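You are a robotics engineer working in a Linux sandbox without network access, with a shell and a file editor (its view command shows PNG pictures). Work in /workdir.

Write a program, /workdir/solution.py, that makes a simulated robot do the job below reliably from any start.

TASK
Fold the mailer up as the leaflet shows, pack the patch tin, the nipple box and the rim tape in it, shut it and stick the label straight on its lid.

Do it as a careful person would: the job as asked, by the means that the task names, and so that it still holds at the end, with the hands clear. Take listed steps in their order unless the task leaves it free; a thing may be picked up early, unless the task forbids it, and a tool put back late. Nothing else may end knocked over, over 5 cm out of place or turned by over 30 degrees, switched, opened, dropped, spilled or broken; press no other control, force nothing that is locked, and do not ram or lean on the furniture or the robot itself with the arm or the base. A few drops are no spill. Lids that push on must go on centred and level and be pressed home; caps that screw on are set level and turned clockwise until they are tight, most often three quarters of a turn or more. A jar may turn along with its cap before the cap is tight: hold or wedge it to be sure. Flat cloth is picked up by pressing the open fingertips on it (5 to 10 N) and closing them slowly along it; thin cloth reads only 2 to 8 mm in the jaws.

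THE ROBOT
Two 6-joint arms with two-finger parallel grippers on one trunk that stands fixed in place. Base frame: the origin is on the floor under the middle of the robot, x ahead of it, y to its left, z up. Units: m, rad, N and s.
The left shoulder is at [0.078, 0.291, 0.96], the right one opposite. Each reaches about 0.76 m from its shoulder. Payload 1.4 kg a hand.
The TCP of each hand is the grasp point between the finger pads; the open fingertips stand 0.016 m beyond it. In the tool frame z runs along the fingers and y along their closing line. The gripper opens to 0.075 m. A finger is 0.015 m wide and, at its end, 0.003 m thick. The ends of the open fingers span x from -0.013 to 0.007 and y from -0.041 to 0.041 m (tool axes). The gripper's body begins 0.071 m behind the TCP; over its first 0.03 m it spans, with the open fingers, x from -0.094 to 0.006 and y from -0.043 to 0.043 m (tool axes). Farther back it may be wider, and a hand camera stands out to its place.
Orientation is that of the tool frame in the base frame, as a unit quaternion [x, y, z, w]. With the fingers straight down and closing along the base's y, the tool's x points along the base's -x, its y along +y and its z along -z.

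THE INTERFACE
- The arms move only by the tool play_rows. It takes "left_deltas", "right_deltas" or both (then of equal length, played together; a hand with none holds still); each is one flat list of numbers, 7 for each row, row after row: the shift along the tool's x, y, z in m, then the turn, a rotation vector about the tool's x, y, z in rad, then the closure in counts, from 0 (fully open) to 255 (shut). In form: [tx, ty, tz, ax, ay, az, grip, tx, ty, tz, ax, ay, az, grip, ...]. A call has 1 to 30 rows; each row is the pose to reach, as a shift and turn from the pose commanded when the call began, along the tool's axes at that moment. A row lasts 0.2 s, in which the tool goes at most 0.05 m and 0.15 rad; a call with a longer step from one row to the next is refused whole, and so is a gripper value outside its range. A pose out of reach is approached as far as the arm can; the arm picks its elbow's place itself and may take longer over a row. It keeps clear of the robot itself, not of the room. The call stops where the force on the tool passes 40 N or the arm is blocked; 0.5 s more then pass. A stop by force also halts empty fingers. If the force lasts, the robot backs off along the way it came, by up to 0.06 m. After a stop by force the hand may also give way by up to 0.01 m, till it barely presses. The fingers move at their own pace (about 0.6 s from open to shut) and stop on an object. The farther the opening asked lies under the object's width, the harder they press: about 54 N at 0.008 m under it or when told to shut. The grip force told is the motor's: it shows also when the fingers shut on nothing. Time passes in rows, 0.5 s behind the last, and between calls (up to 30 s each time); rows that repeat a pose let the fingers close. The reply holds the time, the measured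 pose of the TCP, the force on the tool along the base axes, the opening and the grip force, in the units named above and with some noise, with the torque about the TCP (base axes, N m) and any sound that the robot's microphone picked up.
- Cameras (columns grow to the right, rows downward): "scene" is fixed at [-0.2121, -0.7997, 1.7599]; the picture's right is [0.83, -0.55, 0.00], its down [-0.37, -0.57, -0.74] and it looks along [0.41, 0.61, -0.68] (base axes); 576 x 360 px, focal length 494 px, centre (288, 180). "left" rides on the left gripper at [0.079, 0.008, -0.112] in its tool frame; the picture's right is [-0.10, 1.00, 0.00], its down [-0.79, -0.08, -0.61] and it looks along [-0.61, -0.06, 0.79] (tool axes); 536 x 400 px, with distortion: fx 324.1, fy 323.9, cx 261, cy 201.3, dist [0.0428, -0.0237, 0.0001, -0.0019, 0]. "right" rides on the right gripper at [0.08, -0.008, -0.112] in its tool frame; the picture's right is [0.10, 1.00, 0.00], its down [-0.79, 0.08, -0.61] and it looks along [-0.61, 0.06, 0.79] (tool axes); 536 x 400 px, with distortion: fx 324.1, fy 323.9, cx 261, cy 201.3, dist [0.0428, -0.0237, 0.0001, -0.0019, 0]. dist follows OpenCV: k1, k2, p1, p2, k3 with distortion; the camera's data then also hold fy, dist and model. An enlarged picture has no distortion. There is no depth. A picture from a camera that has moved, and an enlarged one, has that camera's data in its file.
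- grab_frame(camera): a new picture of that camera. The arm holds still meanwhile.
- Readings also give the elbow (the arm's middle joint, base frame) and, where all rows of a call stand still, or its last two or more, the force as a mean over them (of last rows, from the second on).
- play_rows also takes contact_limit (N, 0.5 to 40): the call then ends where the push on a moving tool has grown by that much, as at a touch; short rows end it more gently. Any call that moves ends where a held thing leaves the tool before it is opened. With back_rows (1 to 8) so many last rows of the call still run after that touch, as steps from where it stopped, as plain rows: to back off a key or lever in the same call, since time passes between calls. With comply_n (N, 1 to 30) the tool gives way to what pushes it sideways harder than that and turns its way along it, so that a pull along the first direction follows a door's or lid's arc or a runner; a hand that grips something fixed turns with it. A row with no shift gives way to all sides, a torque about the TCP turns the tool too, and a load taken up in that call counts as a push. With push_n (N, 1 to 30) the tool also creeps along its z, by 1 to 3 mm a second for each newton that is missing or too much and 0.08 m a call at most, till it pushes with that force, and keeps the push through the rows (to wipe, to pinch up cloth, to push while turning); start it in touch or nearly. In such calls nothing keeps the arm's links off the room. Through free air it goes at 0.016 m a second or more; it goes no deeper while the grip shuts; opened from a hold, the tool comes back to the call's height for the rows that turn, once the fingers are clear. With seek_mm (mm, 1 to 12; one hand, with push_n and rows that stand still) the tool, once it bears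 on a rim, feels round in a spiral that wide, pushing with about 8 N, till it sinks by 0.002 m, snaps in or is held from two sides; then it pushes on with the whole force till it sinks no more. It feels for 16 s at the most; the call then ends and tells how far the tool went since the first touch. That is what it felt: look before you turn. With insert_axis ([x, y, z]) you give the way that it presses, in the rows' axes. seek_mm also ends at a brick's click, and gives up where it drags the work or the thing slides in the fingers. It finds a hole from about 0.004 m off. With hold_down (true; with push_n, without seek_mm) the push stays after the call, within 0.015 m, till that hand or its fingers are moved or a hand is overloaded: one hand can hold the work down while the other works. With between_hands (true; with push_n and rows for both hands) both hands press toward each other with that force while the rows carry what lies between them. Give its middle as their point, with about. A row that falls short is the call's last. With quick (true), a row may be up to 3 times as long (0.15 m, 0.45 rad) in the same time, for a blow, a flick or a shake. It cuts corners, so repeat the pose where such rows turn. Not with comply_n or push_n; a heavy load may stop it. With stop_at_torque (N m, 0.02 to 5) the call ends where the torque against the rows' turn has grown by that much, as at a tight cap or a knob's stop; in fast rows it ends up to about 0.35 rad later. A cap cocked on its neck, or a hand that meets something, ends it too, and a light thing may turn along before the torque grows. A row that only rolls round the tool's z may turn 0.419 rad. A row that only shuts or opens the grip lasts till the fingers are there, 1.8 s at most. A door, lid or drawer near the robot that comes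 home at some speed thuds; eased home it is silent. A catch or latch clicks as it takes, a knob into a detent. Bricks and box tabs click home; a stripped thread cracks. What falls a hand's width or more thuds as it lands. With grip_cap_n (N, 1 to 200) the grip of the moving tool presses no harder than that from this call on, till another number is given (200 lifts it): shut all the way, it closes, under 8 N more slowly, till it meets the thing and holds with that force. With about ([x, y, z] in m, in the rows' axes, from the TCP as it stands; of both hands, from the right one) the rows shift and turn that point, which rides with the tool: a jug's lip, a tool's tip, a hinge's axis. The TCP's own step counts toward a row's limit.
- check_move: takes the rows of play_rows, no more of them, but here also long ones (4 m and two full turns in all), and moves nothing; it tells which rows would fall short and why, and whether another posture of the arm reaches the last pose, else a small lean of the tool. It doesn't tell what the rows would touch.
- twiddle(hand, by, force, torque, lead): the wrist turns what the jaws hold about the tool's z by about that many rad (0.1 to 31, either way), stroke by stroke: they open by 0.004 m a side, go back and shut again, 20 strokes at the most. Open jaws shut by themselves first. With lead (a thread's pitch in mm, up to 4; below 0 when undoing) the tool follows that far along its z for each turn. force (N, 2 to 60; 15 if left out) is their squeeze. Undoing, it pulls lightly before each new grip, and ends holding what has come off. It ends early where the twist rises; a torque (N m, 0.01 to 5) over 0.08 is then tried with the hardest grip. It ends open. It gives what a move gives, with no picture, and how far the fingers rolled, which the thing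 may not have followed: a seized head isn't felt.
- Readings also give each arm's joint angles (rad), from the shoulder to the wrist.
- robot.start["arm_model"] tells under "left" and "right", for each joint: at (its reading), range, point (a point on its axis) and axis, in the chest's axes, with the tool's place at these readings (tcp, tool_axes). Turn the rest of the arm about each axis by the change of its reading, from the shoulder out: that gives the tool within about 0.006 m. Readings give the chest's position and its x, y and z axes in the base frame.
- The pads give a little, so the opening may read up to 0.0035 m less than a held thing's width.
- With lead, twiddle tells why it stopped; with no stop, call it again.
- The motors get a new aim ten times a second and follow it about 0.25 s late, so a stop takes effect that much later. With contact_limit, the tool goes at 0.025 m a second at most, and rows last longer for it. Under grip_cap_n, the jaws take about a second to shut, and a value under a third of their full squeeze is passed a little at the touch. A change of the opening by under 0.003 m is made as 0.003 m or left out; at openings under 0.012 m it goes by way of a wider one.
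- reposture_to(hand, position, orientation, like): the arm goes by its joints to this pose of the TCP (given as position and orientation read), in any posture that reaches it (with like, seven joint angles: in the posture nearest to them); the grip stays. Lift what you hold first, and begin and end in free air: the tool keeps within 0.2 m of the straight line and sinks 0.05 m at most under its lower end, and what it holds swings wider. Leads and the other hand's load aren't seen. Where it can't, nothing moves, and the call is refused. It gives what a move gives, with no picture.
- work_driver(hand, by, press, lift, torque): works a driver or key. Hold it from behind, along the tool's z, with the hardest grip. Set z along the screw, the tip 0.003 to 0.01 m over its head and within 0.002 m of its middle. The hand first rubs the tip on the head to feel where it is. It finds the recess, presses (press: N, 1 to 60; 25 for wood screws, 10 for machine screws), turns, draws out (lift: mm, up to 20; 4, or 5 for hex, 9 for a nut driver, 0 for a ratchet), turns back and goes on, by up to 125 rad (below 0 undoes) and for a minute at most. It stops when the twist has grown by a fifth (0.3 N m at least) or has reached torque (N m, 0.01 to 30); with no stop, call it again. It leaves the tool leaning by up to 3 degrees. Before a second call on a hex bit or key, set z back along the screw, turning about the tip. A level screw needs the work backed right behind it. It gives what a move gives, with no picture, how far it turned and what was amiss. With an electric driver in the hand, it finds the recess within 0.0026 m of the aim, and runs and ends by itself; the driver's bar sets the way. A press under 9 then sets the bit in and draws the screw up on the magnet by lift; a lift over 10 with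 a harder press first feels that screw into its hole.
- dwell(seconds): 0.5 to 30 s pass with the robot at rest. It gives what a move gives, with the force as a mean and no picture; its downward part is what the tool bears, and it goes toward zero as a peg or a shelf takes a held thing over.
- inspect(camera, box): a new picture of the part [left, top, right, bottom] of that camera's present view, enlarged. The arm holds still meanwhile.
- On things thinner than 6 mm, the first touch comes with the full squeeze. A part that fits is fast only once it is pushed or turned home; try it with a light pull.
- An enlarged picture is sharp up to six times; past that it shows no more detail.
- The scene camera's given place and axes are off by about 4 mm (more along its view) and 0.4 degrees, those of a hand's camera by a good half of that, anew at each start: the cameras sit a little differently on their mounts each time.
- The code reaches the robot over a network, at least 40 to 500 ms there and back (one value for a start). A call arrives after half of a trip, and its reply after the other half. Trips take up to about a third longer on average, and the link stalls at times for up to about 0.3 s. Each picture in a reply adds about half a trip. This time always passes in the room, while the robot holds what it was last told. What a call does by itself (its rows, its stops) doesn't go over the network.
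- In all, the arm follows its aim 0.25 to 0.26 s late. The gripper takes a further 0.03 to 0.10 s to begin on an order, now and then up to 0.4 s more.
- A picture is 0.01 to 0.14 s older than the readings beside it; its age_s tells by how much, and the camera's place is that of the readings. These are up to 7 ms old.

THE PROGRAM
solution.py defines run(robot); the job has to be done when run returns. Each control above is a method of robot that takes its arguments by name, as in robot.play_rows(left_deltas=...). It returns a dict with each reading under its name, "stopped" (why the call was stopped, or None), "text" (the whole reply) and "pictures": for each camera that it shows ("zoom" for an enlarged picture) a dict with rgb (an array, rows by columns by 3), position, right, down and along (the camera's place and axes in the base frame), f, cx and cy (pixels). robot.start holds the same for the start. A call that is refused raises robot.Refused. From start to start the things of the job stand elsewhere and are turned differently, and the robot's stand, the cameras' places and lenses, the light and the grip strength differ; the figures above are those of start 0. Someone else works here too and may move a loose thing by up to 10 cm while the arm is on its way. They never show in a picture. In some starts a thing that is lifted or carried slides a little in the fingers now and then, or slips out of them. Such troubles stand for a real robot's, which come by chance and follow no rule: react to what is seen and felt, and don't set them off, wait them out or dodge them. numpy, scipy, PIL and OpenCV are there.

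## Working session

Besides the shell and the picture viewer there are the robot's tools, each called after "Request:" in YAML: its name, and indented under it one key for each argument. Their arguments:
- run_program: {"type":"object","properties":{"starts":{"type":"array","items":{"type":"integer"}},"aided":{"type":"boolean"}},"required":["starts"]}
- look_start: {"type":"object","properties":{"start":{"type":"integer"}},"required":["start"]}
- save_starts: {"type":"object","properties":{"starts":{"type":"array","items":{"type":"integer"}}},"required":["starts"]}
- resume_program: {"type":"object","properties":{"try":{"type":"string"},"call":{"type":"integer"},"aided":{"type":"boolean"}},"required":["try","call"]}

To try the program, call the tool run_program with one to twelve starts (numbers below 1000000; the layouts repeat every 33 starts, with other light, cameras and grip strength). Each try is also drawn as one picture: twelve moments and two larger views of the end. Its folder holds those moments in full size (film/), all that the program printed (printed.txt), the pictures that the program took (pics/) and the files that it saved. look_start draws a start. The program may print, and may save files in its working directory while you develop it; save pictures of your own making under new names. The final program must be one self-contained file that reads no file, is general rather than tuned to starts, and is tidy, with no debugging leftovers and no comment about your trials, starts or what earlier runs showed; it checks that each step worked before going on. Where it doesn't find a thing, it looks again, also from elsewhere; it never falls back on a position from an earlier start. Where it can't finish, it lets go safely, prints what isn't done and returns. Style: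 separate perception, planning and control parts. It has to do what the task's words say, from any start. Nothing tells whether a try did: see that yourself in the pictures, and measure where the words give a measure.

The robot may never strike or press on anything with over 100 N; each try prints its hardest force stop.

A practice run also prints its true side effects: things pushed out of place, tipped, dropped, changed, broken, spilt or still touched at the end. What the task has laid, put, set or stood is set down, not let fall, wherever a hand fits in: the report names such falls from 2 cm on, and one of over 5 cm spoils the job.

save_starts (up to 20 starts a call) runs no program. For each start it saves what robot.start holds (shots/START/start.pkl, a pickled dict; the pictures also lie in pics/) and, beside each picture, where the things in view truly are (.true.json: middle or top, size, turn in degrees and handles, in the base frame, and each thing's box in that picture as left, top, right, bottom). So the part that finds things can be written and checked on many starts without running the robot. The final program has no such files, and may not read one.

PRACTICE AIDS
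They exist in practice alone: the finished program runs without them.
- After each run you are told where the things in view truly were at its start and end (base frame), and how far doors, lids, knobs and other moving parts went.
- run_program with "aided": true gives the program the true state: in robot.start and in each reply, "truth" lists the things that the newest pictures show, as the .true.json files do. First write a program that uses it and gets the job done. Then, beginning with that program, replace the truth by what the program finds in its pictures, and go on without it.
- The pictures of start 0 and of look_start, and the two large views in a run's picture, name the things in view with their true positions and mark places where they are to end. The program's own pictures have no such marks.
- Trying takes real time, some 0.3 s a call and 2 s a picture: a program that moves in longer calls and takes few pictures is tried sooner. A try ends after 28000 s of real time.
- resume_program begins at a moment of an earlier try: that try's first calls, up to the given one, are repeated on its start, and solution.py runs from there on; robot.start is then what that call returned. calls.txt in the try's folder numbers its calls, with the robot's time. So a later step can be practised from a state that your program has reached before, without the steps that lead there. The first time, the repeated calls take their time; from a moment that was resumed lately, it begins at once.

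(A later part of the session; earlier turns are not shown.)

```bash
cd /workdir && cat p/a_geo.py p/b_arm.py p/c_model.py
```

```text
"""Folds a mailer, packs three spares in it, shuts it and labels it.

Parts: geometry, models (arm, mailer, free space), control, perception, planning, and the job itself.
Lengths are in metres; fold angles are in degrees, all other angles in radians.
"""
import contextlib
import copy
import itertools
import re
from functools import lru_cache, partial

import cv2
import numpy as np
from scipy.spatial import cKDTree
from scipy.spatial.transform import Rotation

MM = 0.001
EX, EY, EZ = np.eye(3)


class Trouble(Exception):
    """A step did not work out."""


class NoRoom(Trouble):
    """The hands cannot get at the work."""


# ---------------------------------------------------------------- geometry (all of it takes arrays of things)

def vec(*parts):
    return np.stack(np.broadcast_arrays(*parts), -1).astype(float)


def dot(a, b):
    return np.sum(a * b, -1)


def norm(a):
    return np.linalg.norm(a, axis=-1)


def unit(a):
    return np.asarray(a, float) / (norm(a)[..., None] + 1e-12)


def sind(degrees):
    return np.sin(np.radians(degrees))


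def cosd(degrees):
    return np.cos(np.radians(degrees))


def rot(turn):
    turn = np.asarray(turn, float)
    return Rotation.from_rotvec(turn.reshape(-1, 3)).as_matrix().reshape(turn.shape[:-1] + (3, 3))


def rotvec(R):
    return Rotation.from_matrix(R.reshape(-1, 3, 3)).as_rotvec().reshape(R.shape[:-2] + (3,))


def pose(position=(0, 0, 0), R=np.eye(3)):
    position = np.asarray(position, float)
    T = np.zeros(np.broadcast_shapes(position.shape[:-1], R.shape[:-2]) + (4, 4))
    T[..., :3, :3], T[..., :3, 3], T[..., 3, 3] = R, position, 1
    return T


def shift(x=0.0, y=0.0, z=0.0):
    return pose(vec(x, y, z))


def turn(axis, degrees):
    return pose(R=rot(np.radians(degrees)[..., None] * axis))


def inv(T):
    R = np.swapaxes(T[..., :3, :3], -1, -2)
    return pose(-(R @ T[..., :3, 3:])[..., 0], R)


def place(T, point):
    """One point for each pose."""
    return (T[..., :3, :3] @ np.asarray(point, float)[..., None])[..., 0] + T[..., :3, 3]


def apply(T, points):
    """A list of points for each pose."""
    return points @ np.swapaxes(T[..., :3, :3], -1, -2) + T[..., None, :3, 3]


def twist(x):
    return pose(x[..., :3], rot(x[..., 3:]))


def untwist(T):
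    return np.concatenate([T[..., :3, 3], rotvec(T[..., :3, :3])], -1)


def axes(z, toward):
    """The orientation with this z whose x leans toward the given direction."""
    z = unit(z)
    x = unit(toward - z * dot(np.asarray(toward, float), z)[..., None])
    z = np.broadcast_to(z, x.shape)
    return np.stack([x, np.cross(z, x), z], -1)


def heading(T):
    return np.degrees(np.arctan2(T[..., 1, 0], T[..., 0, 0]))


def wrap(degrees, period=360):
    return (degrees + period / 2) % period - period / 2


def gap(A, B):
    """Distance and angle between poses."""
    x = untwist(inv(A) @ B)
    return norm(x[..., :3]), norm(x[..., 3:])


def blend(A, B, share):
    return A @ twist(np.asarray(share, float)[..., None] * untwist(inv(A) @ B))


def grid(*ranges):
    """All combinations of the values, as one array for each range."""
    return np.array(list(itertools.product(*ranges)), float).reshape(-1, len(ranges)).T


def rim_points(polygon, step):
    """Points along a closed polygon's sides, and each side's direction."""
    points, ways = [], []
    for a, b in zip(polygon, np.roll(polygon, -1, 0)):
        count = max(1, round(norm(b - a) / step))
        points += [a + (b - a) * (i + 0.5) / count for i in range(count)]
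        ways += [unit(b - a)] * count
    return np.array(points), np.array(ways)


def inside(polygon, points):
    """Which of the plane points lie within the polygon."""
    result = np.zeros(points.shape[:-1], bool)
    x, y = points[..., 0], points[..., 1]
    for (ax, ay), (bx, by) in zip(polygon, np.roll(polygon, -1, 0)):
        if ay != by:
            result ^= ((ay > y) != (by > y)) & (x < ax + (y - ay) * (bx - ax) / (by - ay))
    return result


def block_points(T, size, step=0.015):
    """Points on the top and sides of a block that stands on the origin of T."""
    points = grid(*[np.linspace(-s / 2, s / 2, max(2, round(s / step) + 1)) for s in size]).T
    outer = (np.abs(points[:, :2]) > np.array(size[:2]) / 2 - 1e-6).any(1) | (points[:, 2] > size[2] / 2 - 1e-6)
    return apply(T, points[outer] + [0, 0, size[2] / 2])


def settle(misses, x, soft, rounds=3):
    """Least squares that heeds misses beyond `soft` less and less; gives the solution and its misses."""
    for _ in range(rounds):
        miss = misses(x)
        J, step = np.stack([(misses(x + 1e-6 * e) - miss) / 1e-6 for e in np.eye(len(x))], 1), 0 * x
        weight = np.ones(len(miss))
        for _ in range(15):
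            step = -np.linalg.solve((J.T * weight) @ J, J.T @ (weight * miss))
            weight = 1 / (1 + ((miss + J @ step) / soft) ** 2)
        x = x + step
    return x, misses(x)


# ---------------------------------------------------------------- model of the arms

JOINTS = [0, 1, 3, 4, 5, 6]
OPEN = 75 * MM
TIP = np.array([1, 0, 16]) * MM

# An arm's errors: joint zeros, camera mount (shift, turn), foot shift, foot tilt.
ERROR_MEAN = np.array([0, -6, 5, 7, 0, 0, 0.3, 0, 3.4, 2, 1, 0, 4, 0, -1.5, 0, -17]) / 1000
ERROR_MIRRORED = np.array([-2, 0, 0, 0, 2, 5, 0, 0, 0, 0, 0, 0, 0, 0.7, 0, 10, 0]) / 1000
ERROR_SPREAD = np.array([15, 12, 10, 35, 40, 40, 2.2, 2.2, 2.7, 4, 4, 4, 4, 3, 3, 5, 5]) / 1000
FLEX = np.array([1.0, 0.2, 13.5, 15, -10]) / 1000
MASSES = np.array([1.2, 0.9, 0.4, 0.4, 0.8])
BONE_RADII = np.array([40, 40, 44, 38, 36, 32]) * MM
STIFFNESS = np.array([250, 220, 95, 18, 13, 10])


class Linkage:
    """Closed-form kinematics. Angles: swing, lift, elbow, wrist pitch, wrist side, roll."""

    def __init__(self, model, chest):
        points = apply(chest, np.array(model["point"])[JOINTS])
        ways = unit(np.array(model["axis"])[JOINTS] @ chest[:3, :3].T)
        u, _, vt = np.linalg.svd(np.array(model["tool_axes"]).T)
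        tool = chest @ pose(model["tcp"], u @ vt)
        along = np.linalg.lstsq(np.stack([ways[4], -ways[5]], 1), points[5] - points[4], rcond=None)[0][0]
        wrist = points[4] + along * ways[4]
        self.wrist = place(inv(tool), wrist)
        self.foot = points[0]
        self.shoulder = np.array([norm((points[1] - points[0])[:2]), points[1][2]])
        self.links = norm(np.array([points[2] - points[1], points[3] - points[2], wrist - points[3]]))
        mirror = np.sign(ways[0][2])
        signs = np.array([mirror, 1, 1, 1, mirror, mirror])
        zeros = np.array([0, 0, 0.24, -0.24, np.pi / 2, 0])
        self.limits = np.sort((np.array(model["range"])[JOINTS] - zeros[:, None]) * signs[:, None], 1)

    @staticmethod
    def plane(swing):
        ahead = vec(np.cos(swing), np.sin(swing), 0)
        return ahead, np.cross(EZ, ahead), lambda a: np.sin(a)[..., None] * ahead + np.cos(a)[..., None] * EZ

    def forward(self, q):
        """The tool's pose; the places of shoulder, elbow, knuckle and wrist; the axes of the last five joints."""
        ahead, left, along = self.plane(q[..., 0])
        pitches = np.cumsum(q[..., 1:4], -1)
        joints = [self.foot * [1, 1, 0] + self.shoulder[0] * ahead + self.shoulder[1] * EZ]
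        for i in range(3):
            joints.append(joints[-1] + self.links[i] * along(pitches[..., i]))
        across = along(pitches[..., 2] + np.pi / 2)
        z = np.cos(q[..., 4:5]) * along(pitches[..., 2]) - np.sin(q[..., 4:5]) * left
        R = axes(z, np.cos(q[..., 5:]) * across + np.sin(q[..., 5:]) * np.cross(z, across))
        return pose(joints[3] - R @ self.wrist, R), np.stack(joints, -2), np.stack([left, left, left, across, z], -2)

    def bones(self, q):
        """Both ends of upper arm, elbow, forearm, knuckle, wrist motor and hand motor; BONE_RADII tells how thick they are."""
        T, joints, ways = self.forward(q)
        shoulder, elbow, knuckle, wrist = np.moveaxis(joints, -2, 0)
        line = unit(knuckle - elbow)
        corner = elbow + 0.014 * line + 0.058 * np.cross(line, ways[..., 0, :])
        return (np.stack([shoulder, elbow, corner, knuckle, wrist, wrist], -2),
                np.stack([elbow, corner, knuckle, wrist, wrist - 0.07 * ways[..., 3, :], wrist + 0.05 * T[..., :3, 2]], -2))

    def inverse(self, T):
        """Angles for the poses; one that is too far gets an elbow angle below zero."""
        x, z, wrist = T[..., :3, 0], T[..., :3, 2], place(T, self.wrist)
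        swing = np.arctan2(wrist[..., 1] - self.foot[1], wrist[..., 0] - self.foot[0])
        ahead, left, along = self.plane(swing)
        pitch = np.arctan2(dot(z, ahead), z[..., 2]) % (2 * np.pi)
        span = wrist - self.links[2] * along(pitch) - self.foot * [1, 1, 0] - self.shoulder[0] * ahead - self.shoulder[1] * EZ
        upper, lower = self.links[:2]
        cosine = (dot(span, span) - upper ** 2 - lower ** 2) / (2 * upper * lower)
        elbow = np.arccos(np.clip(cosine, -1, 1))
        lift = (np.arctan2(dot(span, ahead), span[..., 2]) + 1) % (2 * np.pi) - 1
        lift = lift - np.arctan2(lower * np.sin(elbow), upper + lower * np.cos(elbow))
        across = along(pitch + np.pi / 2)
        return vec(swing, lift, elbow - np.maximum(cosine - 1, 0), pitch - lift - elbow,
                   -np.arcsin(np.clip(dot(z, left), -1, 1)), np.arctan2(dot(np.cross(across, x), z), dot(across, x)))

    def room(self, q):
        """How far (rad) the postures stay from the limits and from a stretched elbow or a wrist turned square."""
        room = np.minimum(q - self.limits[:, 0], self.limits[:, 1] - q)
        room[..., 2] = np.minimum(room[..., 2], (q[..., 2] - 0.25) / 2)
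        room[..., 4] -= 0.15
        return room.min(-1)


class Arm:
    """One arm: what it was told, what it reads, and where its hand truly is."""

    def __init__(self, side, start):
        self.side = side
        self.sign = 1 if side == "left" else -1
        self.linkage = Linkage(start["arm_model"][side], pose(start["chest position"], np.array(start["chest axes"]).T))
        self.errors = self.usual_errors()
        self.mount = None
        self.read(start)
        self.aim_q = self.q
        self.opening = OPEN
        self.trail = []
        self.load = None

    def usual_errors(self):
        return ERROR_MEAN + self.sign * ERROR_MIRRORED

    def read(self, reply):
        R = Rotation.from_quat(reply[self.side + "_orientation"]).as_matrix()
        self.q = self.linkage.inverse(pose(reply[self.side + "_position"], R))
        self.angles = list(reply[self.side + "_joint angles"])
        self.force = np.array(reply[self.side + "_wrist_force"])
        self.width = reply[self.side + "_grip_width"]
        self.squeeze = reply[self.side + "_grasp_force"]

    def bend(self, q, errors):
        """What the links' angles have beyond the motors' readings."""
        T, joints, ways = self.linkage.forward(q)
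        hand = place(T, self.linkage.wrist + [0.02, 0, 0.05])[..., None, :]
        centres = np.concatenate([(joints[..., :2, :] + joints[..., 1:3, :]) / 2, joints[..., 2:, :], hand], -2)
        moments = np.cumsum((centres * MASSES[:, None])[..., ::-1, :], -2)[..., ::-1, :]
        levers = moments - np.cumsum(MASSES[::-1])[::-1, None] * joints[..., [0, 1, 2, 3, 3], :]
        sag = FLEX * -9.81 * np.cross(ways, levers)[..., 2]
        return errors[:6] + np.concatenate([0 * sag[..., :1], sag], -1)

    def footing(self, errors):
        R, foot = rot([errors[15], errors[16], 0]), self.linkage.foot
        return pose(foot - R @ foot + errors[12:15], R)

    def true(self, q, errors=None):
        errors = self.errors if errors is None else errors
        return self.footing(errors) @ self.linkage.forward(q + self.bend(q, errors))[0]

    def camera(self, q, errors=None):
        errors = self.errors if errors is None else errors
        return self.true(q, errors) @ self.mount @ twist(errors[6:12])

    def solve(self, T):
        """Motor angles that put the hand truly at the poses."""
        links = self.linkage.inverse(inv(self.footing(self.errors)) @ T)
        return links - self.bend(links, self.errors)

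    def pushing(self, T, force, point=TIP):
        """The aims that make a point of the hand push with this force while it is held up at the poses."""
        q = self.solve(T)
        near = place(self.linkage.forward(q[..., None, :] + 1e-6 * np.eye(7, 6))[0], np.asarray(point)[..., None, :])
        return self.true(q + dot(near[..., :6, :] - near[..., 6:, :], np.asarray(force)[..., None, :]) / 1e-6 / STIFFNESS)

    @property
    def at(self):
        return self.true(self.q)

    @property
    def aim(self):
        return self.true(self.aim_q)


# ---------------------------------------------------------------- model of the mailer
# Its frame: x to its right, y to its back, z up, from the middle of the base panel.
# A panel's frame: x from its crease outward, y out of its inner face, z along the crease.

CARD = 3 * MM
SIDES = (1, -1)


class Panel:
    def __init__(self, parent, crease, outward, outline):
        self.parent = parent
        out = vec(*outward, 0)
        self.flat = pose(vec(*crease, 0) * MM, np.stack([out, EZ, np.cross(out, EZ)], 1))
        shape = apply(inv(self.flat), vec(*np.array(outline).T, 0) * MM)[:, [0, 2]]
        self.shape = shape if cv2.contourArea(shape.astype(np.float32) * 1000, True) > 0 else shape[::-1]
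        self.length, self.low, self.high = shape[:, 0].max(), shape[:, 1].min(), shape[:, 1].max()
        face = grid(np.arange(shape[:, 0].min() + 0.008, self.length, 0.012), np.arange(self.low + 0.008, self.high, 0.012)).T
        self.points = self.lift(np.vstack([rim_points(self.shape, 0.008)[0], face[inside(self.shape, face)]]))

    @staticmethod
    def lift(points, height=0.0):
        return vec(points[..., 0], height, points[..., 1])


def cut_blank():
    """The die line in mm. Panels at the sides are named with their side: 1 right, -1 left."""
    def whole(half):
        return half + [(-x, y) for x, y in half[::-1] if x]

    panels = {
        "base": Panel(None, (0, 0), (1, 0), whole([(88.2, -56.5), (88.2, 56.5)])),
        "front": Panel("base", (0, -56.5), (0, -1),
                       whole([(84.8, -56.5), (84.8, -129.2), (11, -129.2), (9.3, -123.4), (5.3, -119.5), (0, -118.2)])),
        "back": Panel("base", (0, 56.5), (0, 1), whole([(84.8, 56.5), (84.8, 129.2)])),
        "lid": Panel("back", (0, 129.2), (0, 1), whole([(76.6, 129.2), (76.6, 237.5)])),
        "flap": Panel("lid", (0, 237.5), (0, 1),
                      whole([(71.9, 237.5), (71.9, 283), (70.5, 291), (65.4, 299), (58, 303.8), (50, 305.3)]))}
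    ear = [(84.8, 60), (132, 60), (136, 64), (136, 111), (111, 125.2), (84.8, 127)]
    wing = [(76.6, 131.8), (87, 133.3), (94.2, 135.8), (107.5, 143), (117.5, 151.6), (129.2, 164.2), (139.5, 178.3),
            (139.5, 209.5), (76.6, 231.5)]
    strips = {"outer": [(88.2, 56.4), (93, 57.7), (161.3, 57.7)], "top": [(161.3, 53.5), (168, 53.3)],
              "inner": [(168, 53.3), (237, 50.5), (237, 41), (239.5, 38.5), (239.5, 21), (237, 18.5)]}
    for side in SIDES:
        for wall, end in (("front", -1), ("back", 1)):
            panels[wall + " ear", side] = Panel(wall, (84.8 * side, 88 * end), (side, 0), np.array(ear) * [side, end])
        panels["wing", side] = Panel("lid", (76.6 * side, 194), (side, 0), np.array(wing) * [side, 1])
        parent = "base"
        for name, half in strips.items():
            outline = np.array(half + [(x, -y) for x, y in half[::-1]]) * [side, 1]
            panels[name, side] = Panel(parent, (half[0][0] * side, 0), (side, 0), outline)
            parent = name, side
    return panels


PANELS = cut_blank()
CREASES = list(PANELS)[1:]
SLOT = np.array([(78.6, 18.5), (78.6, 41), (83.4, 41), (83.4, 18.5)]) * MM
LINKS = {name: inv(PANELS[PANELS[name].parent].flat) @ PANELS[name].flat for name in CREASES}


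class Mailer:
    """The mailer's pose and fold angles."""

    def __init__(self, T, angles=None):
        self.T = T
        self.angles = angles or dict.fromkeys(CREASES, 0.0)

    def __getitem__(self, name):
        return self.angles[name]

    def bent(self, changes, T=None):
        return Mailer(self.T if T is None else T, {**self.angles, **changes})

    def frames(self):
        frames = {"base": self.T @ PANELS["base"].flat}
        for name in CREASES:
            frames[name] = frames[PANELS[name].parent] @ LINKS[name] @ turn(EZ, self.angles[name])
        return frames

    def frame(self, name):
        if name == "base":
            return self.T @ PANELS["base"].flat
        return self.crease(name) @ turn(EZ, self.angles[name])

    def crease(self, name):
        """The panel's frame as if it were not folded."""
        return self.frame(PANELS[name].parent) @ LINKS[name]

    def points(self):
        return self.parted([])[1]

    def parted(self, names):
        """Points on these panels, and points on all others."""
        points = {name: apply(frame, PANELS[name].points) for name, frame in self.frames().items()}
        return [np.vstack([np.zeros((0, 3))] + [P for name, P in points.items() if (name in names) == which]) for which in (True, False)]

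    def raised(self):
        """The corners of each panel but the base."""
        return [apply(frame, Panel.lift(PANELS[name].shape)) for name, frame in self.frames().items() if name != "base"]


def finished(side):
    """The angles of a side whose tabs are in their slots."""
    return {("front ear", side): 90, ("back ear", side): 90, ("outer", side): 90, ("top", side): 80, ("inner", side): 100}


SHUT = {"lid": 90, "flap": 90, ("wing", 1): 90, ("wing", -1): 90}
SQUARE = np.array([(1, 1), (-1, 1), (-1, -1), (1, -1)]) / 2
PACKING_ROOM = np.array([(72, 58), (-72, 58), (-72, -49), (72, -49)]) * MM


def sprung(angle):
    """The angle to which a crease springs back from its deepest fold."""
    return max(0.0, 0.65 * angle - 9)


def kind(name):
    return name if isinstance(name, str) else name[0]


# ---------------------------------------------------------------- model of the spares

class Spare:
    """A thing to pack. Its frame T stands under its middle, with x along its length.
    Its slot is a place in the mailer, where the jaws hold it along the mailer's x, turned by `spin` from its own x."""

    def __init__(self, name, size, slot, spin, nudge=0):
        self.name, self.size, self.slot, self.spin, self.nudge = name, np.array(size) * MM, shift(*np.array(slot) * MM, CARD / 2), spin, nudge * MM
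        self.round = size[0] == size[1]
        angle = np.arange(0, 360, 15)
        self.outline = (vec(cosd(angle), sind(angle)) if self.round else np.array([(1, 1), (-1, 1), (-1, -1), (1, -1)])) * self.size[:2] / 2
        self.T = None

    @property
    def top(self):
        return self.T @ shift(z=self.size[2])

    def lies(self, top):
        self.T = top @ shift(z=-self.size[2])

    def points(self):
        rim = rim_points(self.outline, 0.008)[0]
        return apply(self.T, np.vstack([vec(*(share * rim).T, z) for share, z in ((1, 0.004), (1, self.size[2]), (0.5, self.size[2]))]))


def spares():
    things = [Spare("rim tape", (52, 52, 16), (27, 26), 0, -5), Spare("nipple box", (58, 40, 17), (24, -23), 0, -5),
              Spare("patch tin", (70, 42, 16), (-41, 4), 90)]
    return {spare.name: spare for spare in things}


def tray_points(row):
    """Points on the rim of the tray, from where the spares lie on it."""
    along = np.linalg.svd(row - row.mean(0))[2][0]
    return apply(pose(row.mean(0), axes(EZ, along)), vec(*rim_points(SQUARE * (0.24, 0.12), 0.01)[0].T, 0.008))


# ---------------------------------------------------------------- model of the label and its feeder
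# The label's frame: x to its right, y to the top of its text, z out of its face. It bends between thirds of its sides.

LABEL = np.array([100, 92]) * MM
THIRD = LABEL / 3


def bent_corner(side, roll, tilt):
    """The frame of a front corner of the label when its side is raised by `roll` and its front by `tilt`."""
    return shift(side * THIRD[0] / 2) @ turn(EY, -side * roll) @ shift(0, -THIRD[1] / 2) @ turn(EX, -tilt)


def feeder_points(label):
    """Points on the feeder and its lip, from the pose of the label on it."""
    lip = grid(np.linspace(-0.052, 0.052, 27), (-0.0305, -0.026), (-0.002, 0)).T
    return np.vstack([block_points(label @ shift(0, 0.0365, -0.075), (0.12, 0.118, 0.075), 0.01), apply(label, lip)])


def driver_points(foot):
    """Points on the driver in its holder, and on the rim of the wheel that stands beyond it."""
    angle = np.arange(0, 360, 10)
    rim = foot + vec(0, np.sign(foot[1]) * 0.255 + 0.19 * cosd(angle), 0.2 + 0.19 * sind(angle))
    return np.vstack([block_points(pose(foot), (0.03, 0.03, 0.122)), block_points(pose(foot), (0.075, 0.075, 0.015), 0.025), rim - 0.02 * EX, rim + 0.02 * EX])


def label_place(mailer):
    """Where the label belongs on the shut lid."""
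    return mailer.T @ shift(0.012, 0.001, PANELS["back"].length + CARD / 2)
```

```bash
cd /workdir && cat p/d_space.py p/e_rig.py p/h_plan.py
```

```text
# ---------------------------------------------------------------- model of the free space

RANDOM = np.random.default_rng(0)
TABLE = 0.73
SHELF = np.array([0.145, 0.42, 0.85])


def stand_distance(P):
    """Clearance of points from the shelf that carries the arms, and from the mast on it."""
    beyond = vec(P[..., 0], np.abs(P[..., 1]), P[..., 2]) - SHELF
    return np.minimum(norm(beyond.clip(0)) + beyond.max(-1).clip(None, 0) - 0.019, norm(P[..., :2]) - 0.035)


def finger_distance(P, opening):
    """Rough signed distance of points in the tool frame from the fingers."""
    x, y, up = P[..., 0], np.abs(P[..., 1]) - opening / 2, 0.016 - P[..., 2]
    slant = np.minimum((-x - 0.0045 - up) * 0.71, (-x + 0.06 - 2.2 * up) * 0.41)
    outer = y - 0.003 - np.maximum(0.17 * up, 0.33 * up - 0.0045)
    return np.maximum.reduce([-up, up - 0.08, x - 0.0065, -x - 0.094, slant, 0.04 * up - y, outer])


def body_distance(P, opening):
    """Rough signed distance of points in the tool frame from the gripper's body, its motor and the camera."""
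    x, y, z = P[..., 0], np.abs(P[..., 1]), P[..., 2]
    plate = np.maximum.reduce([np.abs(x + 0.044) - 0.05, y - np.maximum(0.043, opening / 2 + 0.024), np.abs(z + 0.075) - 0.013])
    motor = np.maximum(np.hypot(x + 0.044, y) - 0.03, np.abs(z + 0.14) - 0.055)
    camera = np.maximum.reduce([np.abs(x - 0.042) - 0.057, y - 0.02, np.abs(z + 0.12) - 0.016])
    return np.minimum.reduce([plate, motor, camera])


def nearby(P, corners, margin):
    """Those of the points that lie within a margin of the box round the corners."""
    corners = corners.reshape(-1, 3)
    return P[((P > corners.min(0) - margin) & (P < corners.max(0) + margin)).all(1)]


def line_distance(P, a, b, most=0.09):
    """The least distance of the points from each line between a and b, up to the most that matters."""
    P, a, way = (part.astype(np.float32) for part in (nearby(P, np.array([a, b]), most), a, b - a))
    length = dot(way, way)[..., None]
    ahead = way @ P.T - dot(way, a)[..., None]
    along = np.clip(ahead / length, 0, 1)
    squares = dot(P, P) - 2 * a @ P.T + dot(a, a)[..., None] + along * (along * length - 2 * ahead)
    return np.sqrt(squares.min(-1, initial=most ** 2).clip(0))


@lru_cache(64)
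def hand_parts(opening):
    """Points on the hand's convex parts, in the tool frame: lower and upper fingers, plate, motor, camera."""
    half = opening / 2 / MM
    wide = max(43, half + 24)
    levels = [grid(xs, np.add(ys, half), [z]).T for xs, ys, z in (((-4.5, 6.5), (0, 3), 16), ((-29, 6.5), (1, 8), -12),
                                                                 ((-56, -25, 6.5), (2, 17), -40), ((-93, -44, 6.5), (3, 22), -54))]
    fingers = [np.vstack(part) * [1, side, 1] for part in (levels[:3], levels[2:]) for side in SIDES]
    plate = grid((-94, -60, -27, 6.5), (-wide, -wide / 2, 0, wide / 2, wide), (-62, -88)).T
    angle, z = grid(np.arange(0, 360, 45), (-110, -135, -160, -190))
    camera = grid((-15, 25, 65, 99), (-20, 20), (-104, -136)).T
    return [part * MM for part in (*fingers, plate, vec(-44 + 30 * cosd(angle), 30 * sind(angle), z), camera)]


def arm_parts(arm, q, opening):
    """Points on the convex parts of a hand and its arm."""
    ball, T = unit(np.vstack([np.eye(3), -np.eye(3), grid(SIDES, SIDES, SIDES).T])), arm.true(q)
    parts = [apply(T, part) for part in hand_parts(opening)]
    for a, b, radius in zip(*arm.linkage.bones(q), BONE_RADII):
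        spine = np.linspace(a, b, 2 + int(norm(b - a) / 0.035))
        parts += [np.vstack([c + radius * ball, d + radius * ball]) for c, d in zip(spine, spine[1:])]
    return parts


def arm_points(arm, q, opening):
    return np.unique(np.vstack(arm_parts(arm, q, opening)), axis=0)


class Space:
    """Tells how much clearance postures have from the table, the robot and the things that stand about."""

    def __init__(self, table):
        self.table, self.front = table, 0.0
        self.things = {}

    def fixed(self, without=()):
        return np.vstack([np.zeros((0, 3))] + [points for name, points in self.things.items() if name not in without])

    def own_margin(self, arm, q, T, opening):
        """Clearance from the joints' limits, the table (but for the fingertips), the upper arm and the robot's stand.
        The robot guards its stand by the motors' readings, and as if the jaws were open."""
        local = np.vstack(hand_parts(opening))
        hand = apply(T, local)
        starts, ends = arm.linkage.bones(q)
        joints, shoulder, upper = ends[..., 2:, :], starts[..., :1, :], ends[..., :1, :] - starts[..., :1, :]
        along = (dot(hand - shoulder, upper) / dot(upper, upper)).clip(-0.2, 1)
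        low = hand[..., 2] - self.table + np.interp(local[:, 2], [-0.04, -0.012, 0.016], [0, 0.01, 1])
        guarded = apply(arm.linkage.forward(q)[0], np.vstack(hand_parts(OPEN)))
        hand_room = np.minimum.reduce([low, stand_distance(guarded), norm(hand - shoulder - along[..., None] * upper) - 0.056])
        joint_room = np.minimum(joints[..., 2] - self.table, stand_distance(joints)) - BONE_RADII[2:]
        return np.minimum.reduce([arm.linkage.room(q) * 0.12, hand_room.min(-1), joint_room.min(-1)])

    @staticmethod
    def hand_margin(T, opening, points, fingers=True):
        """Clearance of the hand from the points."""
        local = apply(inv(T).astype(np.float32), nearby(points, apply(T, np.vstack(hand_parts(opening))), 0.045).astype(np.float32))
        distance = body_distance(local, opening)
        return (np.minimum(distance, finger_distance(local, opening)) if fingers else distance).min(-1, initial=0.045)

    def arm_margin(self, arm, q, T, opening, points, fingers=True):
        """Clearance of the hand and the arm from the points."""
        starts, ends = np.moveaxis(arm.linkage.bones(q), -2, 1)
        bones = [line_distance(points, a, b) - radius for a, b, radius in zip(starts, ends, BONE_RADII)]
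        return np.minimum.reduce([self.hand_margin(T, opening, points, fingers), *bones])

    def margin(self, arm, T, opening, points, touched=None, other=None, q=None, spare=0.0):
        """The least of all clearances for each pose. The fingers may meet the points in `touched`;
        `other` are points on the other arm. The robot's own limits count as so much roomier as `spare` says."""
        shape = T.shape[:-2]
        T = T.reshape(-1, 4, 4)
        q = arm.solve(T) if q is None else q.reshape(-1, 6)
        result = self.own_margin(arm, q, T, opening) + spare
        for group, fingers, kept in ((other, True, 0.018 - spare), (points, True, 0.0), (touched, False, 0.0)):
            alive = np.flatnonzero(result > -0.004)
            for i in (np.array_split(alive, len(alive) // 200 + 1) if group is not None and len(alive) else ()):
                result[i] = np.minimum(result[i], self.arm_margin(arm, q[i], T[i], opening, group, fingers) - kept)
        return result.reshape(shape)

    def route(self, arm, goal, opening, points, other):
        """Legs from the arm's aim to the goal posture: out of the narrows, through free air, and into the narrows."""
        def margin(q):
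            T = arm.true(q)
            load = apply(T, TIP[None] if arm.load is None else arm.load)
            room = np.minimum(self.margin(arm, T, opening, points, other=other, q=q, spare=0.012), load[..., 2].min(-1) - self.table)
            return room if arm.load is None else np.minimum(room, np.minimum(tree.query(load)[0], stand_distance(load)).min(-1))

        def stand_off(q):
            if margin(q) > 0.028:
                return q
            ways = unit(grid(*[(-1, -0.4, 0, 0.4, 1)] * 2, (0, 0.4, 1)).T)
            tracks = arm.solve(pose(ways[:, None] * np.linspace(0.01, 0.07, 7)[:, None]) @ arm.true(q))
            room = margin(tracks).clip(None, 0.028)
            best = np.argmax(room.sum(1) + 3 * room.min(1) + 2 * room[:, -1])
            return tracks[best, room[best].argmax()]

        def clear(wanted, a, b):
            q = np.linspace(a, b, 4 + int(np.abs(b - a).max() / 0.05))
            return all(margin(q[offset::4]).min() > wanted for offset in (2, 0, 1, 3))

        def detour(*vias):
            return np.abs(np.diff([start, *vias, end], axis=0) * [1, 1, 1, 0.6, 0.6, 0.3]).sum()

        tree = cKDTree(np.vstack([points, other]))
        start, end = stand_off(arm.aim_q), stand_off(goal)
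        for wanted in np.minimum((0.022, 0.012), margin(np.array([start, end])).min() - 0.003):
            if clear(wanted, start, end):
                return [start], [end], [goal]
            stray = RANDOM.uniform(0.2, 1.6, (600, 1)) * (RANDOM.normal(size=(600, 6)) * [0.06, 0.06, 0.04, 0.25, 0.25, 0.25] + [0, 0, 0.08, 0, 0, 0])
            middle = arm.true(start + RANDOM.uniform(-0.2, 1.2, (600, 1)).clip(0, 1) * (end - start))
            q = arm.solve(pose(middle[:, :3, 3] + stray[:, :3], rot(stray[:, 3:]) @ middle[:, :3, :3]))
            vias, near, far = sorted(q[margin(q) > wanted + 0.005], key=detour), [], []
            for via in vias[:20] + vias[20::4]:
                reached, leads_on = clear(wanted, start, via), clear(wanted, via, end)
                if reached and leads_on:
                    return [start], [via, end], [goal]
                near, far = near + [via] * reached, far + [via] * leads_on
            for pair in sorted(itertools.product(near, far), key=lambda pair: detour(*pair))[::1 + len(near) * len(far) // 120]:
                if clear(wanted, *pair):
                    return [start], [*pair, end], [goal]
        raise Trouble(f"the {arm.side} hand finds no free way to {np.round(arm.true(goal)[:3, 3], 3)}")

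# ---------------------------------------------------------------- control

ROW = 0.2


class Rig:
    """Moves both arms along paths of true hand poses."""

    def __init__(self, robot):
        self.robot = robot
        self.left, self.right = self.arms = [Arm(side, robot.start) for side in ("left", "right")]
        self.clicks = 0

    def other(self, arm):
        return self.right if arm is self.left else self.left

    def take(self, reply):
        """Takes a reply's readings and sounds in."""
        for arm in self.arms:
            arm.read(reply)
        self.clicks += sum(line.count("click") for line in reply["text"].splitlines() if line.startswith("heard:"))
        return reply

    @staticmethod
    def paced(arm, stations, speed, spin):
        """Rows of motor angles from the first station through the others, at an even pace."""
        q = np.vstack(stations)
        q = np.vstack([np.linspace(a, b, 1 + int(np.abs(b - a).max() / 0.04), endpoint=False) for a, b in zip(q, q[1:])] + [q[-1]])
        T = arm.linkage.forward(q)[0]
        distance, angle = gap(T[:-1], T[1:])
        cost = np.maximum.reduce([distance / speed, angle / spin, np.abs(np.diff(q, axis=0)).max(1) / 0.9, 0 * angle + 1e-6])
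        clock = np.r_[0, np.cumsum(cost)]
        ticks = np.linspace(0, clock[-1], 1 + int(np.ceil(clock[-1] / ROW)))[1:]
        return np.stack([np.interp(ticks, clock, joint) for joint in q.T], 1)

    def play(self, arm, track, openings=None, **options):
        """Plays rows of motor angles. That card slips out of the jaws only matters where they are meant to be shut on it,
        and that a row falls short only where it is far from the end. A stop also ends the other hand's press."""
        track = np.asarray(track)
        openings = np.clip(np.broadcast_to(arm.opening if openings is None else openings, len(track)), 0, OPEN)
        while len(track):
            q, opening = track[:30], openings[:30]
            steps = untwist(inv(arm.linkage.forward(arm.aim_q)[0]) @ arm.linkage.forward(q)[0])
            reply = self.take(self.robot.play_rows(**{arm.side + "_deltas": np.c_[steps, 255 * (1 - opening / OPEN)].ravel().tolist()}, **options))
            stopped, short = reply["stopped"], re.search(r"row (\d+):[^)]*short by", reply["text"])
            done = np.abs(q - arm.q).max(1).argmin() + 1 if stopped else int(short[1]) if short else len(q)
            arm.aim_q, arm.opening = arm.q if stopped or short else q[-1], float(opening[done - 1])
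            arm.trail += list(q[:done]) if arm.trail else []
            if short and gap(arm.aim, arm.true(track[-1]))[0] > 0.015:
                raise Trouble(f"the {arm.side} hand falls short")
            if stopped:
                touched, slid = "as was asked" in stopped, "left the tool" in stopped and arm.opening > 0 and arm.load is None
                other = self.other(arm)
                press, other.aim_q = other.aim_q, other.q
                if not (touched or slid):
                    raise Trouble(stopped.split(";")[0])
                self.play(other, self.paced(other, [other.aim_q, press], 0.06, 0.5))
            if short or (stopped and touched):
                return
            track, openings = track[done:], openings[done:]

    def realign(self, arm):
        """Rows count from the robot's own aim, which a stop leaves somewhere near; in free air this sets it exactly again."""
        T = arm.linkage.forward(arm.aim_q)[0]
        distance, angle = gap(arm.at, arm.aim)
        if distance > 0.0025 or angle > 0.015:
            with contextlib.suppress(self.robot.Refused):
                self.take(self.robot.reposture_to(hand=arm.side, position=T[:3, 3].tolist(), like=arm.angles,
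                                                  orientation=Rotation.from_matrix(T[:3, :3]).as_quat().tolist()))

    def rows(self, arm, stations, speed=0.08, spin=0.6):
        """Rows that take the hand along straight lines through the poses."""
        T = np.concatenate([arm.aim[None], np.reshape(stations, (-1, 4, 4))])
        distance, angle = gap(T[:-1], T[1:])
        counts = 1 + np.maximum(distance / 0.015, angle / 0.08).astype(int)
        q = arm.solve(np.concatenate([blend(a, b, np.arange(1, n + 1) / n) for a, b, n in zip(T, T[1:], counts)]))
        if arm.linkage.room(q[-1]) < -0.1 or arm.linkage.room(q).min() < -0.15:
            raise Trouble(f"the {arm.side} hand cannot reach {np.round(T[-1, :3, 3], 3)}")
        return self.paced(arm, [arm.aim_q, q], speed, spin)

    def move(self, arm, *stations, speed=0.08, spin=0.6, opening=None, **options):
        rows = self.rows(arm, np.concatenate([np.reshape(T, (-1, 4, 4)) for T in stations]), speed, spin)
        self.play(arm, rows, opening, **options)

    def trim(self, arm, T, within=0.001):
        """Makes up for what the soft joints leave between the hand and the pose; gives that allowance."""
        for _ in range(3):
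            miss = arm.solve(T) - arm.q
            if norm(place(arm.at, TIP) - place(T, TIP)) < within and gap(arm.at, T)[1] < 0.02:
                break
            self.play(arm, [arm.aim_q + 0.8 * miss])
        return arm.aim @ inv(T)

    def bear(self, arm, stations, limit):
        """Goes through the poses in small steps, until the hand pushes with this force."""
        for q in self.rows(arm, stations, 0.0075):
            if norm(arm.force) < limit:
                self.play(arm, [q])

    def swing(self, arm, legs, opening=None):
        """Goes by the joints along a route's legs, fast only on the middle one; the fingers move on that one too."""
        rows, openings, arm.trail = [arm.aim_q], [], [arm.aim_q]
        for leg, speed, width in zip(legs, (0.06, 0.2, 0.05), (None, opening, opening)):
            if np.abs(np.array(leg) - rows[-1]).max() > 1e-6 or leg is legs[1]:
                rows += list(self.paced(arm, [rows[-1], *leg], speed, 0.68))
                openings += [arm.opening if width is None else width] * (len(rows) - 1 - len(openings))
        self.play(arm, rows[1:], openings)
        if arm.load is None:
            arm.trail = []

    def retreat(self, arm, length=0.07):
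        """Goes back by so much: the way it came if the hand is on a route or carries something, or else along its fingers."""
        if not arm.trail:
            return self.move(arm, arm.at, arm.at @ shift(z=-length), speed=0.05)
        way, arm.trail = np.array(arm.trail[::-1]), []
        far = np.flatnonzero(gap(arm.true(way), arm.at)[0] > length)
        self.play(arm, self.paced(arm, [arm.aim_q, way[:far[0] + 1 if len(far) else None]], 0.06, 0.5))

    def grip(self, arm, opening, **options):
        self.play(arm, [arm.aim_q], opening, **options)

    def wait(self, seconds):
        self.take(self.robot.dwell(seconds=seconds))


# ---------------------------------------------------------------- planning

MIDDLE = grid(np.linspace(0.22, 0.72, 9), np.linspace(-0.3, 0.35, 11), [TABLE]).T


def leaning(lean, toward, roll):
    """Tool orientations whose wrist leans from the vertical toward a heading, with the camera's side toward another."""
    up = vec(sind(lean) * cosd(toward), sind(lean) * sind(toward), cosd(lean))
    tilt = rot(unit(np.cross(EZ, up)) * np.radians(lean)[..., None])
    return tilt @ axes(-EZ, vec(cosd(roll), sind(roll), 0))


def hiding(arm, T, eye, points):
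    """The share of the points that the arm hides from the eye, for each of its poses."""
    starts, ends = arm.linkage.bones(arm.solve(T))
    spine = np.concatenate([np.linspace(starts, ends, 5, axis=2).reshape(len(T), -1, 3), apply(T, grid((-0.05, 0.03), [0], (-0.1, -0.04)).T)], 1)
    return (norm(np.cross(spine[:, :, None] - eye, unit(points - eye))) < 0.055).any(1).mean(1)


def rest_pose(arm, eye, points):
    """A pose high up on the arm's own side in which it hides the least of these points from the eye."""
    x, y, lean = grid((0.2, 0.26, 0.32), (0.2, 0.3, 0.4, 0.5), (0, 30))
    z, home = 0.99 + lean * 0.002, np.degrees(np.arctan2(arm.linkage.foot[1] - y * arm.sign, arm.linkage.foot[0] - x))
    T = pose(vec(x, y * arm.sign, z), leaning(lean, home, home))
    return T[np.argmin(hiding(arm, T, eye, points) + 9 * (arm.linkage.room(arm.solve(T)) < 0.08) + 0.2 * norm(vec(x - 0.24, y - 0.36, z - 0.99)))]


def watch_pose(space, arm, eye, mailer, other):
    """A pose at the mailer's side from which the hand sees it, out of the way of the other hand and of the eye."""
    x, y, z, lean, roll = grid((-0.15, -0.1, -0.05, 0), (0.19, 0.23, 0.27), (0.17, 0.21, 0.25), (0, 12, 24, 36), (-20, 0, 20))
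    away, middle = np.degrees(np.arctan2(arm.sign * y, x - 0.01)), place(mailer.T, [0, 0.01, 0.05])
    T = pose(mailer.T[:3, 3] + vec(x, arm.sign * y, z), leaning(lean, away, away + roll))
    points, sight = mailer.points()[::4], place(inv(T), middle) - arm.mount[:3, 3]
    tight = np.maximum(0.025 - space.margin(arm, T, OPEN, np.vstack([space.fixed(), points]), other=other), 0)
    cost = 3 * hiding(arm, T, eye, points[::4]) + 3 * norm(unit(sight) - unit([-0.43, 0, 0.9])) + norm(sight) + np.abs(x + 0.07)
    return T[np.argmin(cost + 100 * tight + 10 * (0.13 - arm.sign * T[:, 1, 3]).clip(0))]


def viewpoints(arm, target, distances, aside=30):
    """Hand poses from which its camera looks down at the target, and sees it so many degrees aside of the tool's z."""
    lean, toward, roll, distance = grid((10, 25, 40, 55), np.arange(0, 360, 30), np.arange(0, 360, 30), distances)
    R = leaning(lean, toward, roll)
    sight = R @ vec(-sind(aside), 0, cosd(aside))
    return pose(target - sight * distance[:, None] - R @ arm.mount[:3, 3], R)[sight[:, 2] < -0.72]


def overlook_pose(space, arm, target, slant, points, other):
    """A pose from which a hand looks down at the target; `slant` is the wished level part of its line of sight."""
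    T = viewpoints(arm, target, (0.23, 0.28, 0.33), 23)
    sight = target - place(T, arm.mount[:3, 3])
    tight = (0.03 - space.margin(arm, T, OPEN, points, other=other, spare=0.015)).clip(0)
    return T[np.argmin(100 * tight + norm(unit(sight)[:, :2] - slant) + norm(sight) + 0.08 * np.abs(arm.solve(T) - arm.aim_q).max(1))]


def scout_pose(space, arm, target, points, other):
    """A high pose, not far out, from which a hand sees a strip of the table from its front to its back."""
    T = viewpoints(arm, target, (0.34, 0.39, 0.44), 21)
    hand = apply(T, np.vstack(hand_parts(OPEN)))
    T = T[(hand[..., 2].min(1) > TABLE + 0.18) & (hand[..., 0].max(1) < 0.57) & (np.abs(hand[..., 1]).max(1) < 0.48)]
    T = T[space.margin(arm, T, OPEN, points, other=other, spare=0.015) > 0.03]
    sight = unit(target - place(T, arm.mount[:3, 3]))
    return T[np.argmin(norm(sight[:, :2]) + 0.6 * np.abs(T[:, 1, 1]) + 0.08 * np.abs(arm.solve(T) - arm.aim_q).max(1))]


def survey_poses(space, arm, blank, other, count):
    """Poses as unlike as may be from which a hand sees the flat blank, in the order of a short tour."""
    T = viewpoints(arm, place(blank, [0, 0.03, 0]), (0.27, 0.33))
    hand = apply(T, np.vstack(hand_parts(OPEN)))
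    T = T[(hand[..., 2].min(1) > space.table + 0.11) & (hand[..., 0].max(1) < 0.64)]
    T = T[space.margin(arm, T, OPEN, space.fixed(), other=other) > 0.025]
    q = arm.solve(T)
    apart = norm((q[:, None] - q[None]) * [1, 1, 1, 1.2, 1.5, 0.6])
    chosen = [int(norm(q - arm.aim_q).argmin())]
    while len(chosen) < count:
        chosen.append(int(apart[chosen].min(0).argmax()))
    tours = [[chosen[0], *order] for order in itertools.permutations(chosen[1:])]
    return T[min(tours, key=lambda tour: np.abs(np.diff(q[tour + chosen[:1]], axis=0)).max(1).sum())]
```

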